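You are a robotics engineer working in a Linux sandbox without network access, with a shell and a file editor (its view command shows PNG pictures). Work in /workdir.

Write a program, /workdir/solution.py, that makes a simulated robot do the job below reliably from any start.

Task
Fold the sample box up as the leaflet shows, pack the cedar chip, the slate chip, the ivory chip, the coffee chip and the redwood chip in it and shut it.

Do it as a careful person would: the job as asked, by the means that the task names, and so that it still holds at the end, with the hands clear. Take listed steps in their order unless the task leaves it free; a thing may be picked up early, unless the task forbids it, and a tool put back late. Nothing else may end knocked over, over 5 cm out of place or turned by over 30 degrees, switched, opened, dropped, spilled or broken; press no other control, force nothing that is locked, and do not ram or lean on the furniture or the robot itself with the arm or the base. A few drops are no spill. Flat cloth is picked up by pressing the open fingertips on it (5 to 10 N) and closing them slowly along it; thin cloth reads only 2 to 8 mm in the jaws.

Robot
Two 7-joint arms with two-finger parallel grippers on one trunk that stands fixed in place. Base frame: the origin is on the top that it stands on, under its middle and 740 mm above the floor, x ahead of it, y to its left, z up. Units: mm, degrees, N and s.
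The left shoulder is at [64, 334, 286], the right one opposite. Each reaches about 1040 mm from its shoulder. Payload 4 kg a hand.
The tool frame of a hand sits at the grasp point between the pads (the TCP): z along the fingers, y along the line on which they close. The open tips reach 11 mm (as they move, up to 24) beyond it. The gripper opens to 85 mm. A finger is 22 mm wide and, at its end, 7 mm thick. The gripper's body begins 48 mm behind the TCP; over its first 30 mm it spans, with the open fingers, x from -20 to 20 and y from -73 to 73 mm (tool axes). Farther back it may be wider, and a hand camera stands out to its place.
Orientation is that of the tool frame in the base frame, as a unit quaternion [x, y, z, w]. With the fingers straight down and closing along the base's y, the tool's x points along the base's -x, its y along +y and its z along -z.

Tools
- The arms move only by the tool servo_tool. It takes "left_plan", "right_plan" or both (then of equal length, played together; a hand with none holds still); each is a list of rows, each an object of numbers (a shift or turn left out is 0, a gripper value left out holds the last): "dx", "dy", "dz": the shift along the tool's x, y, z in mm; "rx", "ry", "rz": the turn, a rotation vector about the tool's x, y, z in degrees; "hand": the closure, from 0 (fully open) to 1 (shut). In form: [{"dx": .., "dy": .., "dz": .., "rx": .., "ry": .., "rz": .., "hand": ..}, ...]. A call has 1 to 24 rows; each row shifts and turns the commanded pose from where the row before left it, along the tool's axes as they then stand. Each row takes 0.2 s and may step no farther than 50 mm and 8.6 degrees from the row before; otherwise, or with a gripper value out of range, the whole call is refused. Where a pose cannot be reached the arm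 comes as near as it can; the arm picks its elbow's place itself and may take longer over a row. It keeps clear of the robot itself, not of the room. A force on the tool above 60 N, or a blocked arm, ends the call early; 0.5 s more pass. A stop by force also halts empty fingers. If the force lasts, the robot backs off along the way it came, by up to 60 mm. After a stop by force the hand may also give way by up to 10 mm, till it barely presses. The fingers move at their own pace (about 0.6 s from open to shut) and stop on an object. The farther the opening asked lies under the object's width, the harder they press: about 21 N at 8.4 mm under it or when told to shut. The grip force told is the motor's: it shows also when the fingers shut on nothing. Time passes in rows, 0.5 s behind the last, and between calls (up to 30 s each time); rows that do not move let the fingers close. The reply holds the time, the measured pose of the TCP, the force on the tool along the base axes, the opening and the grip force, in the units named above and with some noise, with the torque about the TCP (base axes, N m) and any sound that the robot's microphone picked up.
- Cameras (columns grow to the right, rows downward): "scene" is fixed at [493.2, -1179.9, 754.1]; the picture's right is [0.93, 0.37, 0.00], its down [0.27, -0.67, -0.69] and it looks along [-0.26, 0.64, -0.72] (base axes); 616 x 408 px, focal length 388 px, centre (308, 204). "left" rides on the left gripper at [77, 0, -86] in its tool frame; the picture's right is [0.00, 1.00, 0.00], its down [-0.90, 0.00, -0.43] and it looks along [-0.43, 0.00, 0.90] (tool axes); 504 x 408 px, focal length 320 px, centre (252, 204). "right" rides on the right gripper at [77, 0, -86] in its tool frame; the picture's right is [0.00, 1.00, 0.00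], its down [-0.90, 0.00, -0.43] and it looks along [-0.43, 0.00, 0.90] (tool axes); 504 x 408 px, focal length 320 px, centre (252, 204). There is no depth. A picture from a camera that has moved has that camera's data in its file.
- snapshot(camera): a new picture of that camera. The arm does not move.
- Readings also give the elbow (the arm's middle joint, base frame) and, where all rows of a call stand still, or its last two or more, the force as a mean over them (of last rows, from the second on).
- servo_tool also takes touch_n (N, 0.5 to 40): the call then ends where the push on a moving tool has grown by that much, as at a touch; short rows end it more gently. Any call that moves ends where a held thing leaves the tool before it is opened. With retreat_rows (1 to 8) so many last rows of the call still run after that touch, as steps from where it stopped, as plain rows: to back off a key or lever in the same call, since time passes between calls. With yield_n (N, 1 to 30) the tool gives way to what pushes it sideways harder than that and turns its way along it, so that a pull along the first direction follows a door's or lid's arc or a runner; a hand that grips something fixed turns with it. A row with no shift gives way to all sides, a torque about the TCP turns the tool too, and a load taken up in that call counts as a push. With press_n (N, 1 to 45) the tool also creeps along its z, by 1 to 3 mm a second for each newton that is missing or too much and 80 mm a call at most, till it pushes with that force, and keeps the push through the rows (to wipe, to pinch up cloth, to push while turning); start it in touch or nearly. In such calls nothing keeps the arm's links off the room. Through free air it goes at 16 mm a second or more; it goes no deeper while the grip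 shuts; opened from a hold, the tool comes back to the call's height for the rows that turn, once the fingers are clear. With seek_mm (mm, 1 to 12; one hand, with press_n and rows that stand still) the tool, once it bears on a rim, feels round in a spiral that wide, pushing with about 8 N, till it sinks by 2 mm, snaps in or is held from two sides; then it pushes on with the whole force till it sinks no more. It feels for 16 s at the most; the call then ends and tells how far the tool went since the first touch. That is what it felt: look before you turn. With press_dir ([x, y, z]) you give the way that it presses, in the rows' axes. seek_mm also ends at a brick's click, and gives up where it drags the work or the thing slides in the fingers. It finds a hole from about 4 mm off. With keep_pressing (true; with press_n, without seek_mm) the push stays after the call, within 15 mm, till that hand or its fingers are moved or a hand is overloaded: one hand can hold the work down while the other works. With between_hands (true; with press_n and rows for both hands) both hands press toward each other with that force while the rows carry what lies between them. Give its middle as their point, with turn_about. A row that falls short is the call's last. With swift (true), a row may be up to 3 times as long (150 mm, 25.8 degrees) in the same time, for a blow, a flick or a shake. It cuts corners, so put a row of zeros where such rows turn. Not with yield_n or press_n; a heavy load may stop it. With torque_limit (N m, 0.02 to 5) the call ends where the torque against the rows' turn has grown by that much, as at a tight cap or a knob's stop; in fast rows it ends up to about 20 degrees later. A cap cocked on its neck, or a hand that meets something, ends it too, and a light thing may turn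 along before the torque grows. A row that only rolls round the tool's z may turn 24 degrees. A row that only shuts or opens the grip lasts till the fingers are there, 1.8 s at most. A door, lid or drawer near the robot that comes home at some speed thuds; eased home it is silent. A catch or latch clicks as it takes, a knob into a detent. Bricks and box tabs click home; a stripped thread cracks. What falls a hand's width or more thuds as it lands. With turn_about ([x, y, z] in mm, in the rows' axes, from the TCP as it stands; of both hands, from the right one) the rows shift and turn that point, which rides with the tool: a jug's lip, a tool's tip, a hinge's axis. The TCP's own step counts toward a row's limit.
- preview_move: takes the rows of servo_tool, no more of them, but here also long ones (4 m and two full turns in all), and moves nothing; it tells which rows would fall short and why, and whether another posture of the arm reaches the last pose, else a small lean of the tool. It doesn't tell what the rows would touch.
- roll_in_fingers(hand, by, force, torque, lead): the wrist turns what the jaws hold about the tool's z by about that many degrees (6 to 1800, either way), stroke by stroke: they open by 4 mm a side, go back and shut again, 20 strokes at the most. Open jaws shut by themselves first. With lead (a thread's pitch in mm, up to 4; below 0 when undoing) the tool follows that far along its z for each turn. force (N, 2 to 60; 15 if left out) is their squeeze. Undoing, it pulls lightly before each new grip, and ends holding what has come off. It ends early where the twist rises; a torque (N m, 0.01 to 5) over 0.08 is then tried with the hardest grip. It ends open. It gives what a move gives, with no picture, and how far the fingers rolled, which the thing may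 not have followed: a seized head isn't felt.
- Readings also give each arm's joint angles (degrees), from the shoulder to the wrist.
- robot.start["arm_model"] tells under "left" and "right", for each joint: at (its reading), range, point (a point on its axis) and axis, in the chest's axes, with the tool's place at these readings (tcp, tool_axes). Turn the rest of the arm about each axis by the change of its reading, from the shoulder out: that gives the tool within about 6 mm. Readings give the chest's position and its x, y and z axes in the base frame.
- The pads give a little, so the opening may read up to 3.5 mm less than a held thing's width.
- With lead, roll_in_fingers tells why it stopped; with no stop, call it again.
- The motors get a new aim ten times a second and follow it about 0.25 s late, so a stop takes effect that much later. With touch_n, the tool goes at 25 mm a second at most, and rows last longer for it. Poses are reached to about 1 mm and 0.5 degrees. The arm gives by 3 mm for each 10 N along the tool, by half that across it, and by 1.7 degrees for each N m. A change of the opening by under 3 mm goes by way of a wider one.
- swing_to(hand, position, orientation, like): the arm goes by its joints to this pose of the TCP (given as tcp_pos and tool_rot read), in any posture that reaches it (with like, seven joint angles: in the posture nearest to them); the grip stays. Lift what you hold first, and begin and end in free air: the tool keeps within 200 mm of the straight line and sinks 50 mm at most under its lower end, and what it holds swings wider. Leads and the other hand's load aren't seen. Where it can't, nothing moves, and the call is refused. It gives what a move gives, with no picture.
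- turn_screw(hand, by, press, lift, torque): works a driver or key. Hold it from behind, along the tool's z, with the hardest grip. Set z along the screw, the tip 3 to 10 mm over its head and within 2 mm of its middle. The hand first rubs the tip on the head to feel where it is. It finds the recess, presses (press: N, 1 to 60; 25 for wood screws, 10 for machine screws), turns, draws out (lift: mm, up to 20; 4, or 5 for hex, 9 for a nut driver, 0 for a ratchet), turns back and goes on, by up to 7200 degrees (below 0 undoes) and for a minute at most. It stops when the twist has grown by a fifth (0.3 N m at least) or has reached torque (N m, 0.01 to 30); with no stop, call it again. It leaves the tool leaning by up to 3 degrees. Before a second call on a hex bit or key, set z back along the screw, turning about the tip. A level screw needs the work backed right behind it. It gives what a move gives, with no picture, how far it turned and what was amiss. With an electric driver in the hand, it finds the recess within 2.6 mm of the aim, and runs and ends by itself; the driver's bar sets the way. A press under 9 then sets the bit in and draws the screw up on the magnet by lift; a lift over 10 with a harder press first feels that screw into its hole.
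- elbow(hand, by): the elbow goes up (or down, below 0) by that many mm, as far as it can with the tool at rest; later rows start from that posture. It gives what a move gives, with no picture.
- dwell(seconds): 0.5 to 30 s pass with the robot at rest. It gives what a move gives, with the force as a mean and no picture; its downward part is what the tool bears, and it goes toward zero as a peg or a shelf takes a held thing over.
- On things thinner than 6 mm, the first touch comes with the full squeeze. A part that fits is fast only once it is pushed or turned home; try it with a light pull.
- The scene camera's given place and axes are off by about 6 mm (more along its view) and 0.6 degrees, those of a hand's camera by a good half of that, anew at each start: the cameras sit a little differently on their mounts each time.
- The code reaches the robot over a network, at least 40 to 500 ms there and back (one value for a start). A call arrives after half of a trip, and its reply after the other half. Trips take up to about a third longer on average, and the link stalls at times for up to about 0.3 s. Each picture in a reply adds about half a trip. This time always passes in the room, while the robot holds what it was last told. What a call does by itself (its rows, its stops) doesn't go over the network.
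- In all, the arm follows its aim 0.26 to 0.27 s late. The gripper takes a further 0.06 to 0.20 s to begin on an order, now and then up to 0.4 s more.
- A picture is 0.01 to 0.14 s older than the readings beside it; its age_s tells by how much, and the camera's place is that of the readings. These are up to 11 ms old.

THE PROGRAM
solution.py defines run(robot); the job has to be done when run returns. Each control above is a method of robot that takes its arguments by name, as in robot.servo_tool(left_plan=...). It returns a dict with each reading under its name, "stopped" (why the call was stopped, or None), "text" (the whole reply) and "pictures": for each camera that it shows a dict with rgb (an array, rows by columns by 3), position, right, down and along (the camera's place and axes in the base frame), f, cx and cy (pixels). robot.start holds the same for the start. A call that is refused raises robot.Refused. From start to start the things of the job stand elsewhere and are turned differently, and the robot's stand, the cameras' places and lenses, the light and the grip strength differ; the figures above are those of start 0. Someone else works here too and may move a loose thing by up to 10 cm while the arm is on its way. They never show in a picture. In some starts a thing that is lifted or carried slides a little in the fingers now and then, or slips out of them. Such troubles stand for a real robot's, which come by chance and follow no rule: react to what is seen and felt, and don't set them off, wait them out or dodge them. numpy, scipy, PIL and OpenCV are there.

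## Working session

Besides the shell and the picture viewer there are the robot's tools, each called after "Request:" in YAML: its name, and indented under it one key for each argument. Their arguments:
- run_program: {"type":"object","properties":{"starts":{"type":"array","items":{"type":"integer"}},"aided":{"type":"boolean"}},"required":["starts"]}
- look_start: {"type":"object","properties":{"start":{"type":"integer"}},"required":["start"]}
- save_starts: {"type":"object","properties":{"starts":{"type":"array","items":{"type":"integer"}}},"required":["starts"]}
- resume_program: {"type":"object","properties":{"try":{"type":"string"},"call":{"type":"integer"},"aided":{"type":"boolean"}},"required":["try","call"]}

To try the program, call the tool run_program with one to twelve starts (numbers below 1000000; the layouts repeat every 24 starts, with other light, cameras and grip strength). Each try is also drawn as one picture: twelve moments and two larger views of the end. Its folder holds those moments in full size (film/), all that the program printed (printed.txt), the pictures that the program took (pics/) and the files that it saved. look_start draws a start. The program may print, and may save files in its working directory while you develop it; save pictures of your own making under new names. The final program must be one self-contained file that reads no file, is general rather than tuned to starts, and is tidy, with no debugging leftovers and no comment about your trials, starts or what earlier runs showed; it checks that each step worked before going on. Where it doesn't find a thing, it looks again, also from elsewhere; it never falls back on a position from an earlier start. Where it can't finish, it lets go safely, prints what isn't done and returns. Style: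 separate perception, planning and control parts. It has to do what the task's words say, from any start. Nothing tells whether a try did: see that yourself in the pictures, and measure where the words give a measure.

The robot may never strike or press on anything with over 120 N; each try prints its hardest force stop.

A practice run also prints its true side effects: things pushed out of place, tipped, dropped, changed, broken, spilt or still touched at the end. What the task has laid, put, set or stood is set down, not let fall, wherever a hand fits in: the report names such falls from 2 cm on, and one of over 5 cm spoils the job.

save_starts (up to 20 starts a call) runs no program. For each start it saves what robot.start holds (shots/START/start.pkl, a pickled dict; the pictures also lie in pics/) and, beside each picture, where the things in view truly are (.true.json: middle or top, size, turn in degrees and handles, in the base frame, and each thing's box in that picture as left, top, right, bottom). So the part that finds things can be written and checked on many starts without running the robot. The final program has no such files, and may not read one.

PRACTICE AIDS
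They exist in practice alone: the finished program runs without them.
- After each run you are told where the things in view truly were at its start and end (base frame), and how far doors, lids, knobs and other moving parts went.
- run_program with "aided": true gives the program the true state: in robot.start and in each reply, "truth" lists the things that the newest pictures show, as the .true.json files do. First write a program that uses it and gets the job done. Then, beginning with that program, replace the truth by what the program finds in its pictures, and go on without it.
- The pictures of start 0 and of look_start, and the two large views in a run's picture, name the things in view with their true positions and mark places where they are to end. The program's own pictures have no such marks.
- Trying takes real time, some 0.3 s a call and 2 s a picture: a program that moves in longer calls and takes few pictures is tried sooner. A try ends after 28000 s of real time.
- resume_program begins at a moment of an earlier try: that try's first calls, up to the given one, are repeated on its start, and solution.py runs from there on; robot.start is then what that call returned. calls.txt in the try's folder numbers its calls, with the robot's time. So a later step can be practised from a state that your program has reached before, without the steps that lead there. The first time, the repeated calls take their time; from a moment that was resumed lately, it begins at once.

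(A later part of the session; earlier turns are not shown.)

```bash
cd /workdir && cat src/e_job.py
```

```text
# ======================================================================================
# The job
# ======================================================================================

CHIP_COUNT, SQUEEZE = 5, 25.0
CLEAR_BOX, CLEAR_CHIP = 0.66, 0.65
GOOD_ENOUGH, BEARABLE = 22.0, 50.0


class Moved(Trouble):
    """A thing is not where the plan had it."""


class Worker:
    """Keeps track of the box, the chips and the room, and brings the hands and the box where a step needs them."""

    def __init__(self, robot):
        self.planner = Planner(robot.start)
        self.hands = Hands(robot, self.planner)
        self.mounts = {camera: np.zeros(6) for camera in MOUNT_PLAY}
        self.box = self.leaflet = self.table_colours = self.laden = self.lost_at = None
        self.packed, self.doubted = [], []

    # ---- looking ---------------------------------------------------------------------

    def view(self, camera, picture=None):
        picture = picture or self.hands.picture(camera)
        parts = [part for hand, arm in self.planner.arms.items()
                 for part in (self.hands.body(hand), arm.column())]
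        return View(camera, picture, tuple(map(np.concatenate, zip(*parts))), self.mounts)

    def view_of(self, target, way, distance, hands=HANDS):
        """A hand camera's picture of the target, taken about along `way`; None if no hand gets there."""
        choices = [(cost + 0.02 * np.linalg.norm(pose[0] - self.hands.aim[hand][0]), hand, pose) for hand in hands
                   for cost, pose in self.planner.lookouts(hand, target, way, distance, OPEN, self.plates())[:3]]
        for _, hand, pose in sorted(choices, key=lambda choice: choice[0]):
            try:
                self.travel(hand, pose)
                return self.view(hand)
            except Trouble as trouble:
                print("Looking from elsewhere:", trouble)
        return None

    def survey(self):
        """Finds the blank, the room and the chips, and how the cameras sit on their mounts."""
        views = [self.view(camera, picture) for camera, picture in self.hands.robot.start["pictures"].items()]
        views.sort(key=lambda view: view.camera != "scene")
        for attempt in range(3):
            self.box = self.search_blank(views)
            colour = table_colour(views[:1], self.box)
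            self.leaflet, _ = find_leaflet(views[:1], [colour], self.box.origin)
            table = find_table(views[:1], [colour], self.box, self.leaflet, self.planner.feet)
            self.planner.room = Room(self.planner.feet, self.leaflet, table)
            views = self.tour()
            if self.calibrated(views, attempt):
                return self.map_table(views)
            views = [view for view in (self.view("scene"), self.view_of(self.box.origin, -UP, 520)) if view]
        raise Trouble("the flat blank is not found")

    def search_blank(self, views):
        box, share = find_blank(views[:1])
        if share < 0.8:
            box, share = find_blank(views)
        return box

    def tour(self):
        """Pictures of the blank by all the cameras, and of the table round it."""
        views = [self.view_of(self.box.point(spot), 0.4 * heading(azimuth) - UP, 430, [hand]) for hand in HANDS
                 for spot, azimuth in (((0, -40, 0), 0), ((0, 170, 0), 120), ((0, 40, 0), 240))]
        views += [self.view_of(spot, -UP, 470) for spot in self.planner.survey_spots(self.box)]
        return [view for view in views if view] + [self.view("scene")]

    def calibrated(self, views, spare):
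        """Fits the blank and the cameras' mounts; False if more than `spare` pictures show it elsewhere."""
        self.box = fit_box(self.box, views, cameras=tuple(MOUNT_PLAY))
        shares = [share for share in (agreement(self.box, [view], least=60) for view in views) if share > 0]
        if len(shares) > spare and sorted(shares)[spare] > 0.5:
            return True
        self.mounts.update(dict.fromkeys(MOUNT_PLAY, np.zeros(6)))
        return False

    def map_table(self, views):
        planner = self.planner
        self.table_colours = {camera: table_colour([view for view in views if view.camera == camera] or views, self.box)
                              for camera in MOUNT_PLAY}
        table = find_table(views, self.tables_in(views), self.box, self.leaflet, planner.feet)
        planner.room = Room(planner.feet, self.leaflet, table)
        views = views[-1:] + self.seek_chips(views[:-1])
        clutter = find_clutter(views, self.tables_in(views), table, self.plates() + [chip.block for chip in planner.chips])
        planner.room = Room(planner.feet, self.leaflet, table, clutter)

    def tables_in(self, views):
        return [self.table_colours[view.camera] for view in views]

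    def missing(self):
        return CHIP_COUNT - len(self.packed) - len(self.planner.chips)

    def seek_chips(self, views, near=None):
        """Finds the chips that are not accounted for, with more pictures till they all show; gives the pictures."""
        planner, known = self.planner, list(self.planner.chips)

        def outlooks():
            for reach, azimuth in ((0, 0), (60, 180), *((140, azimuth) for azimuth in (45, 225, 135, 315))):
                middle = np.mean([chip.centre for chip in planner.chips] or [self.box.origin], 0) if near is None else near
                yield middle + reach * heading(azimuth), 0.25 * heading(azimuth + 90) - UP, 400
            for spot in (self.box.origin, *planner.survey_spots(self.box)):
                yield spot, -UP, 450

        for outlook in itertools.chain([None], outlooks()):
            views = views + [view for view in [outlook and self.view_of(*outlook)] if view]
            found = chips_on_table(views, self.tables_in(views), planner.room.table, self.leaflet)
            if near is not None:
                found += chips_on_card(views, self.box)
            others = [chip.centre[:2] for chip in known] + [self.box.point(chip.centre)[:2] for chip in self.packed]
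            new = [chip for clearness, chip in found
                   if clearness > CLEAR_CHIP and all(np.linalg.norm(chip.centre[:2] - place) > 38 for place in others)]
            planner.chips = (known + new)[:CHIP_COUNT - len(self.packed)]
            if not self.missing():
                break
        return views

    def locate(self, views, creases=()):
        """Fits the box to the pictures; False if they do not bear the fit out."""
        box, share = track_box(self.box, views, creases)
        if share >= CLEAR_BOX:
            self.box = box
        return share >= CLEAR_BOX

    def glance(self, *hands, creases=()):
        return self.locate([self.view(camera) for camera in ("scene", *hands)], creases)

    def inspect(self, *creases):
        """Takes a good look at the box, and at how far the named creases stand."""
        target, way, views = self.box.point([0, 20, 0]), -UP, []
        if creases:
            target = np.mean([middle for middle, _, _ in self.box.plates(creases)], 0)
            slant = -0.9 if creases[0] == "lid flap" else 0.0 if "lid" in creases[-1] else 0.4
            way = slant * unit((self.box.origin - target) * [1, 1, 0]) - UP
        for distance, swing in ((340, 0 * UP), (450, 0.4 * heading(0)), (450, 0.4 * heading(120)), (520, 0.4 * heading(240))):
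            views += [view for view in [self.view_of(target, way + swing, distance)] if view]
            if self.locate(views + [self.view("scene")], creases):
                return
        raise Trouble("the box is not to be seen")

    def keep_track(self, hand):
        if not self.glance(hand):
            self.inspect()

    def expect(self, angles):
        self.box = self.box.folded(angles)

    # ---- getting there ---------------------------------------------------------------

    def plates(self):
        """The box's panels and the chips in it, as blocks."""
        return self.box.plates() + placed_blocks(self.box, [chip.block for chip in self.packed])

    def travel(self, hand, goal):
        """Takes a hand through free air to a pose, with the other hand out of its way."""
        laden = self.laden == hand
        goal = opened(goal, SQUEEZE) if laden else goal

        def route(body):
            return self.planner.route(hand, self.hands.aim[hand], goal, self.plates(), body, 50.0 * laden)

        self.hands.settle(hand)
        path = None
        if body_gap(*self.planner.body(hand, [goal]), self.hands.body(other(hand))) > 10:
            with contextlib.suppress(Trouble):
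                path = route(self.hands.body(other(hand)))
        if not path:
            self.make_way(other(hand), route(None))
            path = route(self.hands.body(other(hand)))
        self.hands.cruise(hand, path, laden)

    def make_way(self, hand, poses, plates=()):
        """Moves an idle hand off if it is near the other one's poses, or near the plates."""
        planner, spheres = self.planner, self.hands.body(hand)
        poses = poses[::len(poses) // 20 + 1] + poses[-1:]
        if body_gap(*spheres, planner.body(other(hand), poses)) >= 40 and block_gap(*spheres, plates) >= 25:
            return
        self.hands.settle(hand)
        now, busy = self.hands.aim[hand], planner.body(other(hand), poses + [self.hands.aim[other(hand)]])
        for goal in planner.waiting_poses(hand, now, [*self.plates(), *plates], busy)[:12:3]:
            try:
                path = planner.route(hand, now, goal, self.plates(), self.hands.body(other(hand)))
            except Trouble:
                continue
            return self.hands.cruise(hand, path)
        raise Trouble(f"the {hand} hand cannot get out of the way")

    def stand_by(self, shares, poses=(), plates=()):
        """Brings the hands to where their shares begin, and makes sure that the box is still where it was."""
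        planned = self.box

        def line_up():
            if len(shares) == 1:
                self.make_way(other(shares[0].hand), [*shares[0].poses(planned), *poses], plates=plates)
            for share in shares[::-1]:
                self.travel(share.hand, share.poses(planned)[0])
            for share in shares[1:]:
                if np.linalg.norm(self.hands.aim[share.hand][0] - share.poses(planned)[0][0]) > 10:
                    self.travel(share.hand, share.poses(planned)[0])

        line_up()
        seen = self.glance(shares[0].hand)
        if not seen:
            self.inspect()
        if np.linalg.norm(self.box.origin - planned.origin) > 15 or abs(wrap(self.box.yaw - planned.yaw)) > 5:
            raise Moved("the box has moved")
        if not seen:
            line_up()

    def arrange(self, steps, line_up=True):
        """Slides the box till one of the steps can be done, and brings the hands there; gives its key and shares."""
        for _ in range(8):
            try:
                self.recover_chips()
                options = {key: self.planner.assign(step, self.box) for key, step in steps.items()}
                key = min(options, key=lambda key: options[key][0])
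                cost, shares = options[key]
                if cost > GOOD_ENOUGH and self.improve(steps.values(), cost):
                    continue
                if not shares:
                    raise Trouble("there is no place on the table for this step")
                if line_up:
                    self.stand_by(shares, plates=placed_blocks(self.box, steps[key].plates))
                return key, shares
            except Moved as moved:
                print("Planning anew:", moved)
        raise Trouble("the box could not be brought into place")

    def improve(self, steps, cost):
        """Slides the box to a place where a step costs clearly less, or sets a chip aside that is in the way of that."""
        shape = self.box.moved(0, 0, 0)
        standing = [side for side in SIDES if self.box.angles[side] > 60]
        parts = [gripping(shape, side) for side in standing] or [dragging(shape)]
        moves = Moves(self.planner, self.box, parts, bool(standing))
        cost, place = moves.best_place(steps, cost - 5)
        if cost > BEARABLE and self.planner.chips and self.box.angles["lid flap"] < 70:
            with self.planner.only([]):
                free = Moves(self.planner, self.box, parts, bool(standing))
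                better = free.best_place(steps, cost - 20)[1]
                if better is not None:
                    way = [stop for _, stops in free.legs(better) for stop in stops] + [free.places[better]]
            if better is not None:
                self.clear(np.concatenate([self.box.moved(*stop).edge_points() for stop in way]))
                return True
        for grip, places in moves.legs(place) if place is not None else ():
            self.slide(grip, places)
        return place is not None

    def slide(self, grip, places):
        hand, hands = grip.hand, self.hands
        states = [self.box.moved(*place) for place in places]
        poses = [grip.poses(state)[-1] for state in states]
        self.stand_by([grip], poses, [plate for state in states[::3] for plate in state.plates()])
        over, closing = grip.path(self.box)
        if grip.part.panel:
            self.take_side(hand, over + closing)
            hands.go(hand, poses[1:] + poses[-1:], 22, holding=True)
            self.box = states[-1]
            self.leave_side(grip, grip.part.panel)
        else:
            hands.go(hand, over + closing)
            hands.press(hand, 10, 6)
            hands.go(hand, [shifted(hands.aim[hand], place.origin - states[0].origin) for place in states[1:]], 10)
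            hands.lift(hand, 120)
            self.box = states[-1]
        self.keep_track(hand)

    def take_side(self, hand, poses):
        self.hands.go(hand, poses + poses[-1:] * 2, 18)
        if not 1 < self.hands.width(hand) < 7:
            raise Trouble("the fingers missed the side")

    def leave_side(self, share, side):
        self.expect({side: 89})
        over, closing, *_ = share.path(self.box)
        self.hands.arrive(share.hand, closing[-1:] * 4 + closing[:1] * 3 + over, 22)

    def back_off(self):
        """Lets go of whatever the fingers hold and draws both hands clear."""
        hands = self.hands
        for hand in HANDS:
            try:
                hands.resync(hand)
                if self.laden == hand and hands.holds(hand):
                    hands.go(hand, [lifted(hands.aim[hand], 15 - hands.aim[hand][0][2])], 5, touch_n=3.0)
                    self.lost_at = hands.aim[hand][0] * [1, 1, 0]
                pose = hands.aim[hand]
                if pose[0][2] < 200:
                    pose = opened(pose, min(hands.width(hand) + 16, OPEN) if hands.width(hand) > 1 else 0.0)
                    away = shifted(pose, -45 * pose[1][:, 2])
                    hands.arrive(hand, [pose] * 3 + [away, lifted(away, max(150 - away[0][2], 20))], 15)
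            except Trouble as trouble:
                print("While backing off:", trouble)
< truncated lines 300-335 >
...path(there, grip, turned)):
            self.put(hand, chip_path(there, grip, turned))
        self.planner.chips.append(fit_chip([self.view(hand)], there)[0])

    @contextlib.contextmanager
    def carrying(self, hand, chip, grip, poses):
        """Picks a chip up for a way through the poses, and puts it back if that fails."""
        ways = self.planner.picks(hand, chip, self.plates()) if chip in self.planner.chips else {}
        if grip not in ways:
            raise Moved("the chip cannot be taken that way any more")
        path = chip_path(chip, grip, ways[grip][1])
        self.make_way(other(hand), path + poses)
        self.travel(hand, path[0])
        seen, clearness = fit_chip([self.view(hand)], chip)
        self.planner.chips.remove(chip)
        self.lost_at = chip.centre
        if clearness < CLEAR_CHIP:
            if all(np.linalg.norm(chip.centre - place) > 6 for place in self.doubted):
                self.doubted.append(chip.centre)
                raise Moved("the chip is not to be seen where it was")
            seen = chip
        path = chip_path(seen, grip, ways[grip][1])
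        self.pick(hand, path, CHIP[int(grip[2])])
        self.laden = hand
        try:
            self.hands.go(hand, [opened(pose, SQUEEZE) for pose in path[-2::-1]], 25, holding=True)
            yield
            self.lost_at = None
        except Trouble:
            if self.hands.holds(hand):
                self.put(hand, path)
            else:
                self.laden, self.lost_at = None, self.hands.aim[hand][0] * [1, 1, 0]
            raise

    def pick(self, hand, path, span):
        hands = self.hands
        hands.go(hand, [lifted(path[-1], 35)])
        if hands.go(hand, path[-1:], 10, touch_n=8.0):
            raise Trouble("a finger came down on something beside the chip")
        hands.go(hand, [opened(path[-1], SQUEEZE)] * 5)
        if abs(hands.width(hand) - span + 1.5) > 4:
            raise Trouble("the fingers did not get the chip")

    def put(self, hand, poses):
        """Carries the chip over its place, lowers it till it touches, and lets go."""
        hands, (over, near, down) = self.hands, (opened(pose, SQUEEZE) for pose in poses)
        self.travel(hand, over)
        if not hands.go(hand, [near], 20, holding=True, touch_n=6.0):
            hands.go(hand, [lifted(down, -22)], 4, holding=True, touch_n=3.0)
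        if not hands.holds(hand) or hands.aim[hand][0][2] > down[0][2] + 14:
            hands.arrive(hand, [over], 25)
            raise Trouble("the chip did not get down to its place")
        down = opened(hands.aim[hand], poses[-1][2])
        hands.arrive(hand, [down] * 4 + [lifted(down, 25), poses[0]], 25)
        self.laden = None


class Job(Worker):
    """The leaflet's steps, the packing and the shutting, each checked and repeated if need be."""

    def stages(self):
        return {"finding the things": self.survey, "folding up the sides": self.fold_sides,
                "rolling the front wall": self.fold_front, "folding the back and the lid": self.fold_back,
                "packing the chips": self.pack, "shutting the box": self.shut}

    def fold_sides(self):
        self.crease(SIDES, raising_side, self.raise_side, 72)

    def fold_front(self):
        self.crease(("left front ear", "right front ear"), turning_ear, self.turn_ear, 72)
        self.crease(("front wall",), tilting, self.tilt, 10)
        self.crease(SIDES, squaring, self.square, None)
        self.crease(("inner wall",), lambda shape, _: rolling(shape), self.roll, None)

    def fold_back(self):
        self.crease(("left back ear", "right back ear"), turning_ear, self.turn_ear, 72)
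        self.crease(("back wall",), tilting, self.tilt, 15)
        self.crease((*WINGS, "lid flap"), crimping, self.crimp, 36)
        self.crease(("lid flap",), lambda shape, _: flattening(shape), self.flatten, 86)

    def shut(self):
        self.crease(("lid",), lambda shape, _: creasing_lid(shape), self.crease_lid, 8)
        self.crease(("lid",), lambda shape, _: tucking(shape), self.tuck, 38)
        self.crease(("lid",), lambda shape, _: closing_lid(shape), self.close_lid, 86)

    def crease(self, panels, plan, action, least):
        """Works on the panels till each is folded by at least so much, or, without `least`, till each was worked on."""
        waiting, failures = list(panels), 0
        while waiting := [panel for panel in waiting if least is None or self.box.angles[panel] < least]:
            steps = {panel: plan(self.box.moved(0, 0, 0), panel) for panel in waiting}
            for part in (part for step in steps.values() for part in step.parts):
                part.costs = part.costs + 5 * failures * self.planner.rng.normal(size=len(part.costs))
            panel = waiting[0]
            try:
                panel, shares = self.arrange(steps)
                action(panel, *shares)
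                if least is not None and self.box.angles[panel] < least:
                    raise Trouble(f"it stands at {self.box.angles[panel]:.0f} degrees")
                waiting.remove(panel)
            except Trouble as trouble:
                failures += 1
                if failures > 3 + 2 * len(panels):
                    raise Trouble(f"the {panel} is not folded: {trouble}")
                print(f"Trying the {panel} again:", trouble)
                self.back_off()
                self.inspect(*limb(panel))

    def hold(self, holder, worker, force):
        over, down = holder.path(self.box)
        self.hands.go(holder.hand, over + down, 20)
        self.hands.press(holder.hand, force, keep_pressing=True)
        self.glance(worker.hand)

    def raise_side(self, side, worker, holder):
        hand, hands = worker.hand, self.hands
        self.hold(holder, worker, 24)
        if self.box.angles[side] < 12:
            over, beside, *_ = worker.path(self.box)
            hands.arrive(hand, over + beside, 20)
            self.lift_edge(hand, side, stylus(self.box, side, *worker.variant, True))
            self.expect({side: 20})
            if not self.glance(hand, holder.hand, creases=[side]) or self.box.angles[side] < 12:
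                raise Trouble("the finger slipped off the edge")
        over, _, folding, away = worker.path(self.box)
        hands.arrive(hand, over + folding[:1], 20)
        hands.go(hand, folding, 6)
        hands.dwell(10)
        hands.arrive(hand, away, 15)
        hands.lift(holder.hand)
        self.expect({side: 86} | dict.fromkeys(family(side)[1:], -18))
        self.inspect(*family(side))

    def lift_edge(self, hand, side, pose, push=16.0):
        """Feels for the table, pushes against the card's edge till the pads bite, and lifts it."""
        hands, outward, height = self.hands, self.box.crease(side)[1], -2.0
        for _ in range(4):
            hands.go(hand, [pose(WALL + 5, height)], 4)
            if hands.force(hand)[2] > 4:
                break
            height -= 3
        else:
            raise Trouble("the finger found no table beside the edge")
        depth = 0.4 * push
        for _ in range(7):
            height += np.clip((hands.force(hand)[2] - 6) / 2.6, -2, 2)
            hands.go(hand, [pose(WALL - depth, height)], 4)
            missing = push - hands.force(hand) @ outward + 0.4 * max(hands.force(hand)[2], 0)
            if missing < 1:
                break
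            depth += min(1.2 * missing, 6)
        height = min(height + max(hands.force(hand)[2], 0) / 2.6, 0)
        hands.go(hand, [pose(WALL * cosd(a) - depth - min(a / 8, 2), WALL * sind(a) + height) for a in (0, 15, 30, 45)], 3)
        hands.arrive(hand, [pose(WALL + 10, 24), pose(WALL + 10, 70)], 12)

    def turn_ear(self, ear, worker, holder):
        self.hold(holder, worker, 18)
        over, folding, away = worker.path(self.box)
        self.hands.go(worker.hand, over + folding, 15)
        self.hands.dwell(8)
        self.hands.arrive(worker.hand, away, 20)
        self.hands.lift(holder.hand)
        self.expect({ear: 88})
        self.inspect(ear)

    def tilt(self, wall, worker):
        over, closing, rocking = worker.path(self.box)
        self.take_side(worker.hand, over + closing)
        self.hands.go(worker.hand, rocking, 8, holding=True)
        self.hands.dwell(6)
        self.hands.go(worker.hand, rocking[::-1] + closing[-1:], 8, holding=True)
        self.leave_side(worker, SIDES[int(worker.variant[0] > 0)])
        self.expect({wall: 27})
        self.inspect(wall)

    def square(self, side, worker):
        self.take_side(worker.hand, worker.poses(self.box))
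        self.leave_side(worker, side)

    def roll(self, _, worker, holder):
        hand, hands = worker.hand, self.hands
        self.hold(holder, worker, 24)
        over, raising, rolling_in, rocking, away, onto = worker.path(self.box)
        hands.go(hand, over + raising[:-2], 9)
        rolling_in = raising[-2:] + rolling_in
        for first in range(0, len(rolling_in), 3):
            hands.go(hand, rolling_in[first:first + 3], 10)
            if hands.force(hand)[2] > 25:
                raise Trouble("the inner wall does not go down")
        self.rock_shut(hand, rocking)
        home = self.press_tabs(hand, 22, 28)
        hands.arrive(hand, away, 20)
        if not home:
            hands.go(hand, onto, 15)
            home = self.press_tabs(hand, 15, 22)
            hands.lift(hand)
        hands.lift(holder.hand)
        if not home:
            raise Trouble("the tabs did not click home")
        upright = dict.fromkeys((*SIDES, "left front ear", "right front ear", "front wall"), 90)
        self.expect(upright | {"wall top": 81, "inner wall": 99})
        self.keep_track(hand)

    def rock_shut(self, hand, rocking):
        """Rocks the squeezing fingers, which lets the tabs creep along the base, till the wall is double."""
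        raised = 0.0
        for _ in range(12):
            if self.hands.width(hand) > 11:
                self.hands.go(hand, [lifted(pose, raised) for pose in rocking])
                raised = np.clip(raised + self.hands.force(hand)[2] / 4, -3, 6)
        if not 7.5 < self.hands.width(hand) < 13:
            raise Trouble("the inner wall does not come up to the front wall")

    def press_tabs(self, hand, *forces):
        """Presses harder and harder till both tabs have been heard to click; False if they have not."""
        for force in forces:
            if self.hands.clicks < 2:
                self.hands.press(hand, force, 12)
        return self.hands.clicks >= 2

    def crimp(self, panel, worker):
        over, closing, folding, away = worker.path(self.box)
        self.hands.go(worker.hand, over + closing, 12)
        if not 1 < self.hands.width(worker.hand) < 14:
            raise Trouble("the fingers missed the edge")
        self.hands.go(worker.hand, folding, 15)
        self.hands.dwell(5)
        self.hands.arrive(worker.hand, away, 15)
        self.expect({panel: 55})
        self.inspect(panel)

    def flatten(self, flap, worker, holder):
        self.box = self.box.folded({}, "back wall")
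        try:
            self.hold(holder, worker, 18)
            over, folding, away = worker.path(self.box)
            self.hands.go(worker.hand, over + folding, 8)
            self.hands.dwell(10)
            self.hands.arrive(worker.hand, away, 15)
            self.hands.resync(holder.hand)
            self.hands.arrive(holder.hand, holder.poses(self.box)[::-1], 12)
        finally:
            self.box = self.box.folded({}, "base")
        self.expect({flap: 96})
        self.inspect(flap)

    def pack(self):
        for _ in range(CHIP_COUNT + 10):
            try:
                if self.missing() and not self.planner.chips and self.lost_at is None:
                    self.lost_at = self.box.point([0, -250, 0])
                self.recover_chips()
                if not self.planner.chips:
                    break
                self.pack_one()
            except Trouble as trouble:
                print("Trying a chip again:", trouble)
                self.back_off()
                self.inspect()
        if len(self.packed) < CHIP_COUNT:
            raise Trouble(f"only {len(self.packed)} chips are in the box")

    def pack_one(self):
        shape = self.box.moved(0, 0, 0)
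        picks = {(chip, hand): self.planner.picks(hand, chip, []) for chip in self.planner.chips for hand in HANDS}
        for slot in free_slots(self.packed):
            steps = {key: packing(shape, slot, self.packed, *key, ways) for key, ways in picks.items() if ways}
            if any(len(step.parts[0].costs) for step in steps.values()):
                break
        else:
            return self.clear(self.box.edge_points())
        (chip, hand), (share,) = self.arrange(steps, line_up=False)
        with self.carrying(hand, chip, tuple(share.variant[:3]), share.poses(self.box)):
            self.stand_by([share])
            self.put(hand, share.poses(self.box))
        seen, clearness = fit_chip([self.view(hand)], slot_place(self.box, slot))
        self.count_as_packed(seen if clearness > CLEAR_CHIP else slot_place(self.box, slot))

    def crease_lid(self, lid, worker, stop):
        before, there = stop.path(self.box)
        self.hands.go(stop.hand, before + there, 15)
        over, folding, away = worker.path(self.box)
        self.hands.go(worker.hand, over + folding, 12)
        self.hands.dwell(10)
        self.hands.arrive(worker.hand, away, 15)
        self.hands.arrive(stop.hand, there[:1] + before)
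        self.expect({"back wall": 52, lid: 19})
        self.inspect("back wall", lid)

    def tuck(self, lid, *shares):
        self.glance(*HANDS)
        over, rising, down, away = zip(*(share.path(self.box) for share in shares))
        for stretch, step in ((over, 20), (rising, 15), (down, 10), (away, 12)):
            self.hands.move({share.hand: poses for share, poses in zip(shares, stretch)}, step)
        self.expect({"back wall": 89, lid: 68, "left lid wing": 87, "right lid wing": 87})
        self.inspect("back wall", lid)

    def close_lid(self, lid, worker):
        over, entering, leaving, home, away = worker.path(self.box)
        self.hands.go(worker.hand, over + entering, 6)
        self.hands.arrive(worker.hand, leaving, 15)
        self.hands.go(worker.hand, home[:1], 15)
        if not self.hands.go(worker.hand, home[1:], 5, touch_n=14.0) or self.hands.aim[worker.hand][0][2] < home[1][0][2] - 4:
            self.hands.dwell(15)
            self.expect({"back wall": 90, lid: 90})
        self.hands.arrive(worker.hand, [lifted(self.hands.aim[worker.hand], 15), away[-1]], 15)
        self.inspect(lid)


def run(robot):
    job = Job(robot)
    stages = job.stages()
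    try:
        for name in list(stages):
            stages[name]()
            del stages[name]
    except (Trouble, robot.Refused) as trouble:
        print(f"Not done: {', '.join(stages)} ({trouble}).")
    job.back_off()
```

```bash
cd /workdir && cat mk.sh lg.sh; cat dev/aid.py; sed -n 296,338p src/e_job.py
```

```text
#!/bin/bash
cd /workdir; cat src/a_geom.py src/b_see.py src/c_plan.py src/c_steps.py src/d_ctl.py src/e_job.py $(for f in "$@"; do echo dev/$f.py; done) > solution.py; python -c "import ast;ast.parse(open('solution.py').read())"
#!/bin/bash
# lg.sh run_start [from line] [count] [width]
python3 - "$@" <<'P'
import sys,re
t=open(f'/workdir/runs/{sys.argv[1]}/log.txt').read(); t=re.sub(r'\n    -> ',' -> ',t); t=t.split('Traceback')[0] if 'FAIL' in t else t
L=[]
for l in t.splitlines():
    l=re.sub(r"[',\[\]]",lambda m:'' if m.group() in "'," else m.group(),l); l=re.sub(r' +',' ',l).replace('; the commanded pose is now the measured one','')
    if len(sys.argv)<=5: l=l.split(' |')[0]
    L.append(l[:int(sys.argv[4]) if len(sys.argv)>4 else 130])
a=int(sys.argv[2]) if len(sys.argv)>2 else 0; n=int(sys.argv[3]) if len(sys.argv)>3 else 999
print('\n'.join(L[a:][:n]))
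P

import pickle,time,traceback,os,sys,glob,builtins
LOG=open('log.txt','w'); say=builtins.print
def print(*a,**k): say(*a,file=LOG,flush=True)
np.set_printoptions(precision=1,suppress=True,linewidth=250)
AB=lambda n:''.join(w[0] for w in n.split()) if n!='lid' else 'lid'
class Dev(Job):
    CHEAT=False
    def __init__(s,robot):
        super().__init__(robot); s.T={}; s.fresh=set(); note=s.hands.note; s.n=-1; s.k=0; s.maxf={h:0 for h in HANDS}; s.t0=time.process_time()
        def n2(rep):
            s.n+=1
            for t in rep.get('truth',[]) or []: s.T[t['name']]=t; s.fresh.add(t['name'])
            if rep.get('stopped') and 'was asked' not in rep['stopped']: print(f'  [{s.n}] STOP',rep['stopped'][:110],[rep[h+'_joint angles'] for h in HANDS])
            for l in rep['text'].splitlines():
                if s.n and ('heard' in l or 'short' in l or 'reach' in l) and not l.endswith('can: row 1'): print(f'  [{s.n}] TEXT',l[-120:],*([] if 'heard' in l else [rep[h+'_joint angles'] for h in HANDS]))
            for h in HANDS:
                if h+'_force' in rep: s.maxf[h]=max(s.maxf[h],np.linalg.norm(rep[h+'_force']))
            return note(rep)
        s.hands.note=n2; n2(robot.start)
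        for name in 'raise_side turn_ear tilt square roll crimp flatten crease_lid tuck close_lid slide pack_one set_aside'.split(): setattr(s,name,s.traced(name,getattr(s,name)))
    def traced(s,name,f):
        def g(*a):
            s.save(); s.maxf={h:0 for h in HANDS}
            d=[x if isinstance(x,str) else (x.hand[0],x.variant.astype(int).tolist()) if isinstance(x,Share) else x if isinstance(x,tuple) else x.centre if isinstance(x,Chip) else x[-1] if name=='slide' else '' for x in a]
            print(f'[{s.n}] {name}',*d,flush=True); r=f(*a); print(f'    -> F {s.maxf["left"]:.0f} {s.maxf["right"]:.0f} |',s.angles(),flush=True); return r
        return g
    def true_angles(s): return {p:abs(s.T['sample box '+p]['now'])*np.sign(s.T['sample box '+p]['now']) for p in NET if 'sample box '+p in s.T and 'now' in s.T['sample box '+p]}
    def angles(s): return ' '.join(f'{AB(p)}{a:.0f}' for p,a in s.true_angles().items() if abs(a)>2)
    def save(s):
        r=s.planner.room; b=s.box
        pickle.dump(dict(box=(b.origin,b.yaw,b.angles),chips=[(c.centre,c.yaw) for c in s.planner.chips],mounts=s.mounts,T=s.T,aim=s.hands.aim,extra=s.extra()),open(f'state{s.n}.pkl','wb'))
    def extra(s): return [(c.centre,c.yaw) for c in s.packed]
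    def view(s,camera,picture=None):
        picture=picture or s.hands.picture(camera); v=super().view(camera,picture); v.picture=picture; return v
    def packv(s,views): return [(v.camera,{k:(cv2.imencode('.png',x)[1] if k=='rgb' else x) for k,x in v.picture.items()},v.body) for v in views]
    def do(s):
        for f in s.stages().values(): f()
        s.back_off()
    def calibrated(s,views,spare):
        pickle.dump(dict(views=s.packv(views),T=s.T,box=(s.box.origin,s.box.yaw),leaflet=(s.leaflet.origin,bearing(s.leaflet.axes[:,0]))),open('survey.pkl','wb'))
        r=super().calibrated(views,spare); print('calibrated',r,[round(float(agreement(s.box,[v],least=60)),2) for v in views]); return r
    def map_table(s,views):
        super().map_table(views); t=s.T.get('sample box'); P=s.planner
        pickle.dump(dict(room=(P.room.field,P.room.flat_field,P.room.table.yaw,P.room.table.reaches),colours=s.table_colours,leaflet=(s.leaflet.origin,bearing(s.leaflet.axes[:,0]))),open('room.pkl','wb'))
        if t: print('survey',len(views),(s.box.origin-t['centre'])[:2],'%.1f'%wrap(s.box.yaw-t['yaw']),P.room.table.yaw,P.room.table.reaches,s.chip_err(P.chips))
    def chip_err(s,chips):
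        TC=[v['centre'] for n,v in s.T.items() if 'chip' in n]
        return [round(min(np.linalg.norm(c.centre-x) for x in TC)) for c in chips] if TC else ''
    def seek_chips(s,views,near=None):
        n=s.n; v=super().seek_chips(views,near)
        if near is not None or s.n>n:
            print(f'  [{n}-{s.n}] seek',near,len(v),'missing',s.missing(),s.chip_err(s.planner.chips)); pickle.dump(dict(views=s.packv(v),T=s.T,mounts=s.mounts,box=(s.box.origin,s.box.yaw,s.box.angles)),open(f'seek{s.n}.pkl','wb'))
        return v
    def count_as_packed(s,chip):
        super().count_as_packed(chip); print(f'  [{s.n}] packed',s.packed[-1].centre,'%.0f'%wrap(s.packed[-1].yaw),s.chip_err([chip]))
    def locate(s,views,creases=()):
        b=s.box; s.k+=1; t=s.T.get('sample box'); fresh=s.fresh; s.fresh=set()
        pickle.dump(dict(views=s.packv(views),box=(b.origin,b.yaw,b.angles,b.rests_on),creases=creases,T=s.T,fresh=fresh,mounts=s.mounts,n=s.n),open(f'loc{s.n:04d}.pkl','wb'))
        ok=super().locate(views,creases); e=s.box.origin-b.origin
        if not ok: print(f'  [{s.n}] SEE unsure',[v.camera for v in views]); return ok
        if np.linalg.norm(e)>8 or abs(wrap(s.box.yaw-b.yaw))>3: print(f'  [{s.n}] box shifted',e[:2],'%.0f'%wrap(s.box.yaw-b.yaw))
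        if t and b.rests_on=='base' and 'sample box' in fresh:
            A={c:a for c,a in s.true_angles().items() if 'sample box '+c in fresh}; e=(s.box.origin-t['centre'])[:2]; y=wrap(s.box.yaw-t['yaw'])
            ea={AB(c):(round(s.box.angles[c]),round(A[c])) for c in A if abs(s.box.angles[c]-A[c])>(6 if c in creases else 14) and (c in creases or s.box.angles[c])}
            if np.linalg.norm(e)>4 or abs(y)>1.5 or ea: print(f'  [{s.n}] SEE err',e,'%.1f'%y,ea)
            if s.CHEAT and (np.linalg.norm(e)>8 or abs(y)>3 or any(abs(s.box.angles[c]-A[c])>15 for c in creases if c in A)):
                print('  CHEATED'); s.box=Box(t['centre'],t['yaw'],s.box.angles|{c:A[c] for c in creases if c in A})
        return ok
class Shim:
    def __init__(s,robot,start): s.r=robot; s.start=start
    def __getattr__(s,k): return getattr(s.r,k)
def resume(robot,name,n,state=None):
    d='/workdir/runs/'+name; k=int(name.split('start')[1])%24; st=pickle.load(open(f'/workdir/shots/{k}/start.pkl','rb'))
    J=Dev(Shim(robot,st)); J.hands.note(robot.start); J.n=n; J.hands.aim={h:J.hands.pose(h) for h in HANDS}
    R=pickle.load(open(d+'/room.pkl','rb')); pickle.dump(R,open('room.pkl','wb')); r=J.planner.room; r.field,r.flat_field=R['room'][:2]; r.table=Table(*R['room'][2:]); J.table_colours=R['colours']; J.leaflet=Leaflet(R['leaflet'][0][:2],R['leaflet'][1])
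    m=state or max(x for x in (int(f.split('state')[-1][:-4]) for f in glob.glob(d+'/state*.pkl')) if x<=n); S=pickle.load(open(f'{d}/state{m}.pkl','rb'))
    J.box=Box(*S['box']); J.planner.chips=[Chip(*c) for c in S['chips']]; J.mounts.update(S['mounts']); J.T=S['T']|J.T if False else dict(S['T'])
    J.packed=[Chip(*c) for c in S['extra']]
    if m==n: J.hands.aim={h:opened(J.hands.pose(h),S['aim'][h][2]) for h in HANDS}
    return J
def share(J,step,i,hand,variant):
    part=step.parts[i]; sh=Share(hand,part,0); sh.variant=np.array(variant,float); return sh
def guarded(J,f):
    try: f(); say('DONE')
    except Exception: print(f'[{J.n}] FAIL',traceback.format_exc()[-700:]); say('FAIL',traceback.format_exc().splitlines()[-1][:200])
    say('calls',J.n,'cpu %.0f'%(time.process_time()-J.t0),J.angles())
def run(robot):
    J=Dev(robot); guarded(J,J.do)
def verbose(J,h,chunk=3,n=30,pic=True):
    H=J.hands; go=H.go
    def g(hand,poses,step=45.,**o):
        if hand!=h or o: return go(hand,poses,step,**o)
        for i in range(0,len(poses),chunk):
            go(hand,poses[i:i+chunk],step)
            if pic: J.view(h)
            print(f'   [{J.n}]',J.box.local(H.pose(h)[0]+H.pose(h)[1][:,2]*tip_reach(H.width(h))),'w%.1f'%H.width(h),H.force(h)@J.box.axes,J.angles()[:n])
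    H.go=g

_close=Dev.close_lid
def close_verbose(J,lid,worker):
    H=J.hands; go=H.go; h=worker.hand
    def g(hand,poses,step=45.,**o):
        r=go(hand,poses,step,**o); J.view('scene')
        print(f'   [{J.n}]',J.box.local(H.pose(h)[0]+H.pose(h)[1][:,2]*tip_reach(H.width(h))),'w%.1f'%H.width(h),H.force(h)@J.box.axes,r,*[a for a in J.angles().split() if a[:2] in ('bw','li','lf','wt') and a[:3]!='lfe'])
        return r
    H.go=g
    try: _close(J,lid,worker)
    finally: H.go=go
Dev.close_lid=close_verbose
                    away = shifted(pose, -45 * pose[1][:, 2])
                    hands.arrive(hand, [pose] * 3 + [away, lifted(away, max(150 - away[0][2], 20))], 15)
            except Trouble as trouble:
                print("While backing off:", trouble)
        self.laden = None

    # ---- the chips -------------------------------------------------------------------

    def recover_chips(self):
        """Looks for a chip that was dropped or moved, and takes it off the card if it lies there."""
        if self.lost_at is None:
            return
        near, self.lost_at = self.lost_at, None
        self.seek_chips([], near)
        if self.missing() and covers("base", self.box.local(near)[:2], 15):
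            print("A chip fell into the box.")
            self.count_as_packed(Chip(near + UP * CHIP[2] / 2, self.box.yaw))
        for chip in [chip for chip in self.planner.chips if chip.centre[2] > CHIP[2] / 2 + 1]:
            try:
                self.set_aside(chip, self.box.edge_points())
            except Trouble as trouble:
                print("A chip stays where it fell:", trouble)
                self.back_off()
                if chip in self.planner.chips and covers("base", self.box.local(chip.centre)[:2]):
                    self.planner.chips.remove(chip)
                    self.count_as_packed(chip)

    def count_as_packed(self, chip):
        self.packed.append(Chip(self.box.local(chip.centre), chip.yaw - self.box.yaw))

    def clear(self, busy):
        """Sets aside the chips that lie near the `busy` points, or else the nearest one."""
        near = KDTree(busy)
        chips = sorted(self.planner.chips, key=lambda chip: near.query(chip.centre)[0])
        for chip in chips[:max(sum(near.query(chip.centre)[0] < 55 for chip in chips), 1)]:
            self.set_aside(chip, busy)

    def set_aside(self, chip, busy):
        hand, grip, there, turned = self.planner.store(chip, self.plates(), busy)
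        with self.carrying(hand, chip, grip, chip_path(there, grip, turned)):
            self.put(hand, chip_path(there, grip, turned))
        self.planner.chips.append(fit_chip([self.view(hand)], there)[0])
```

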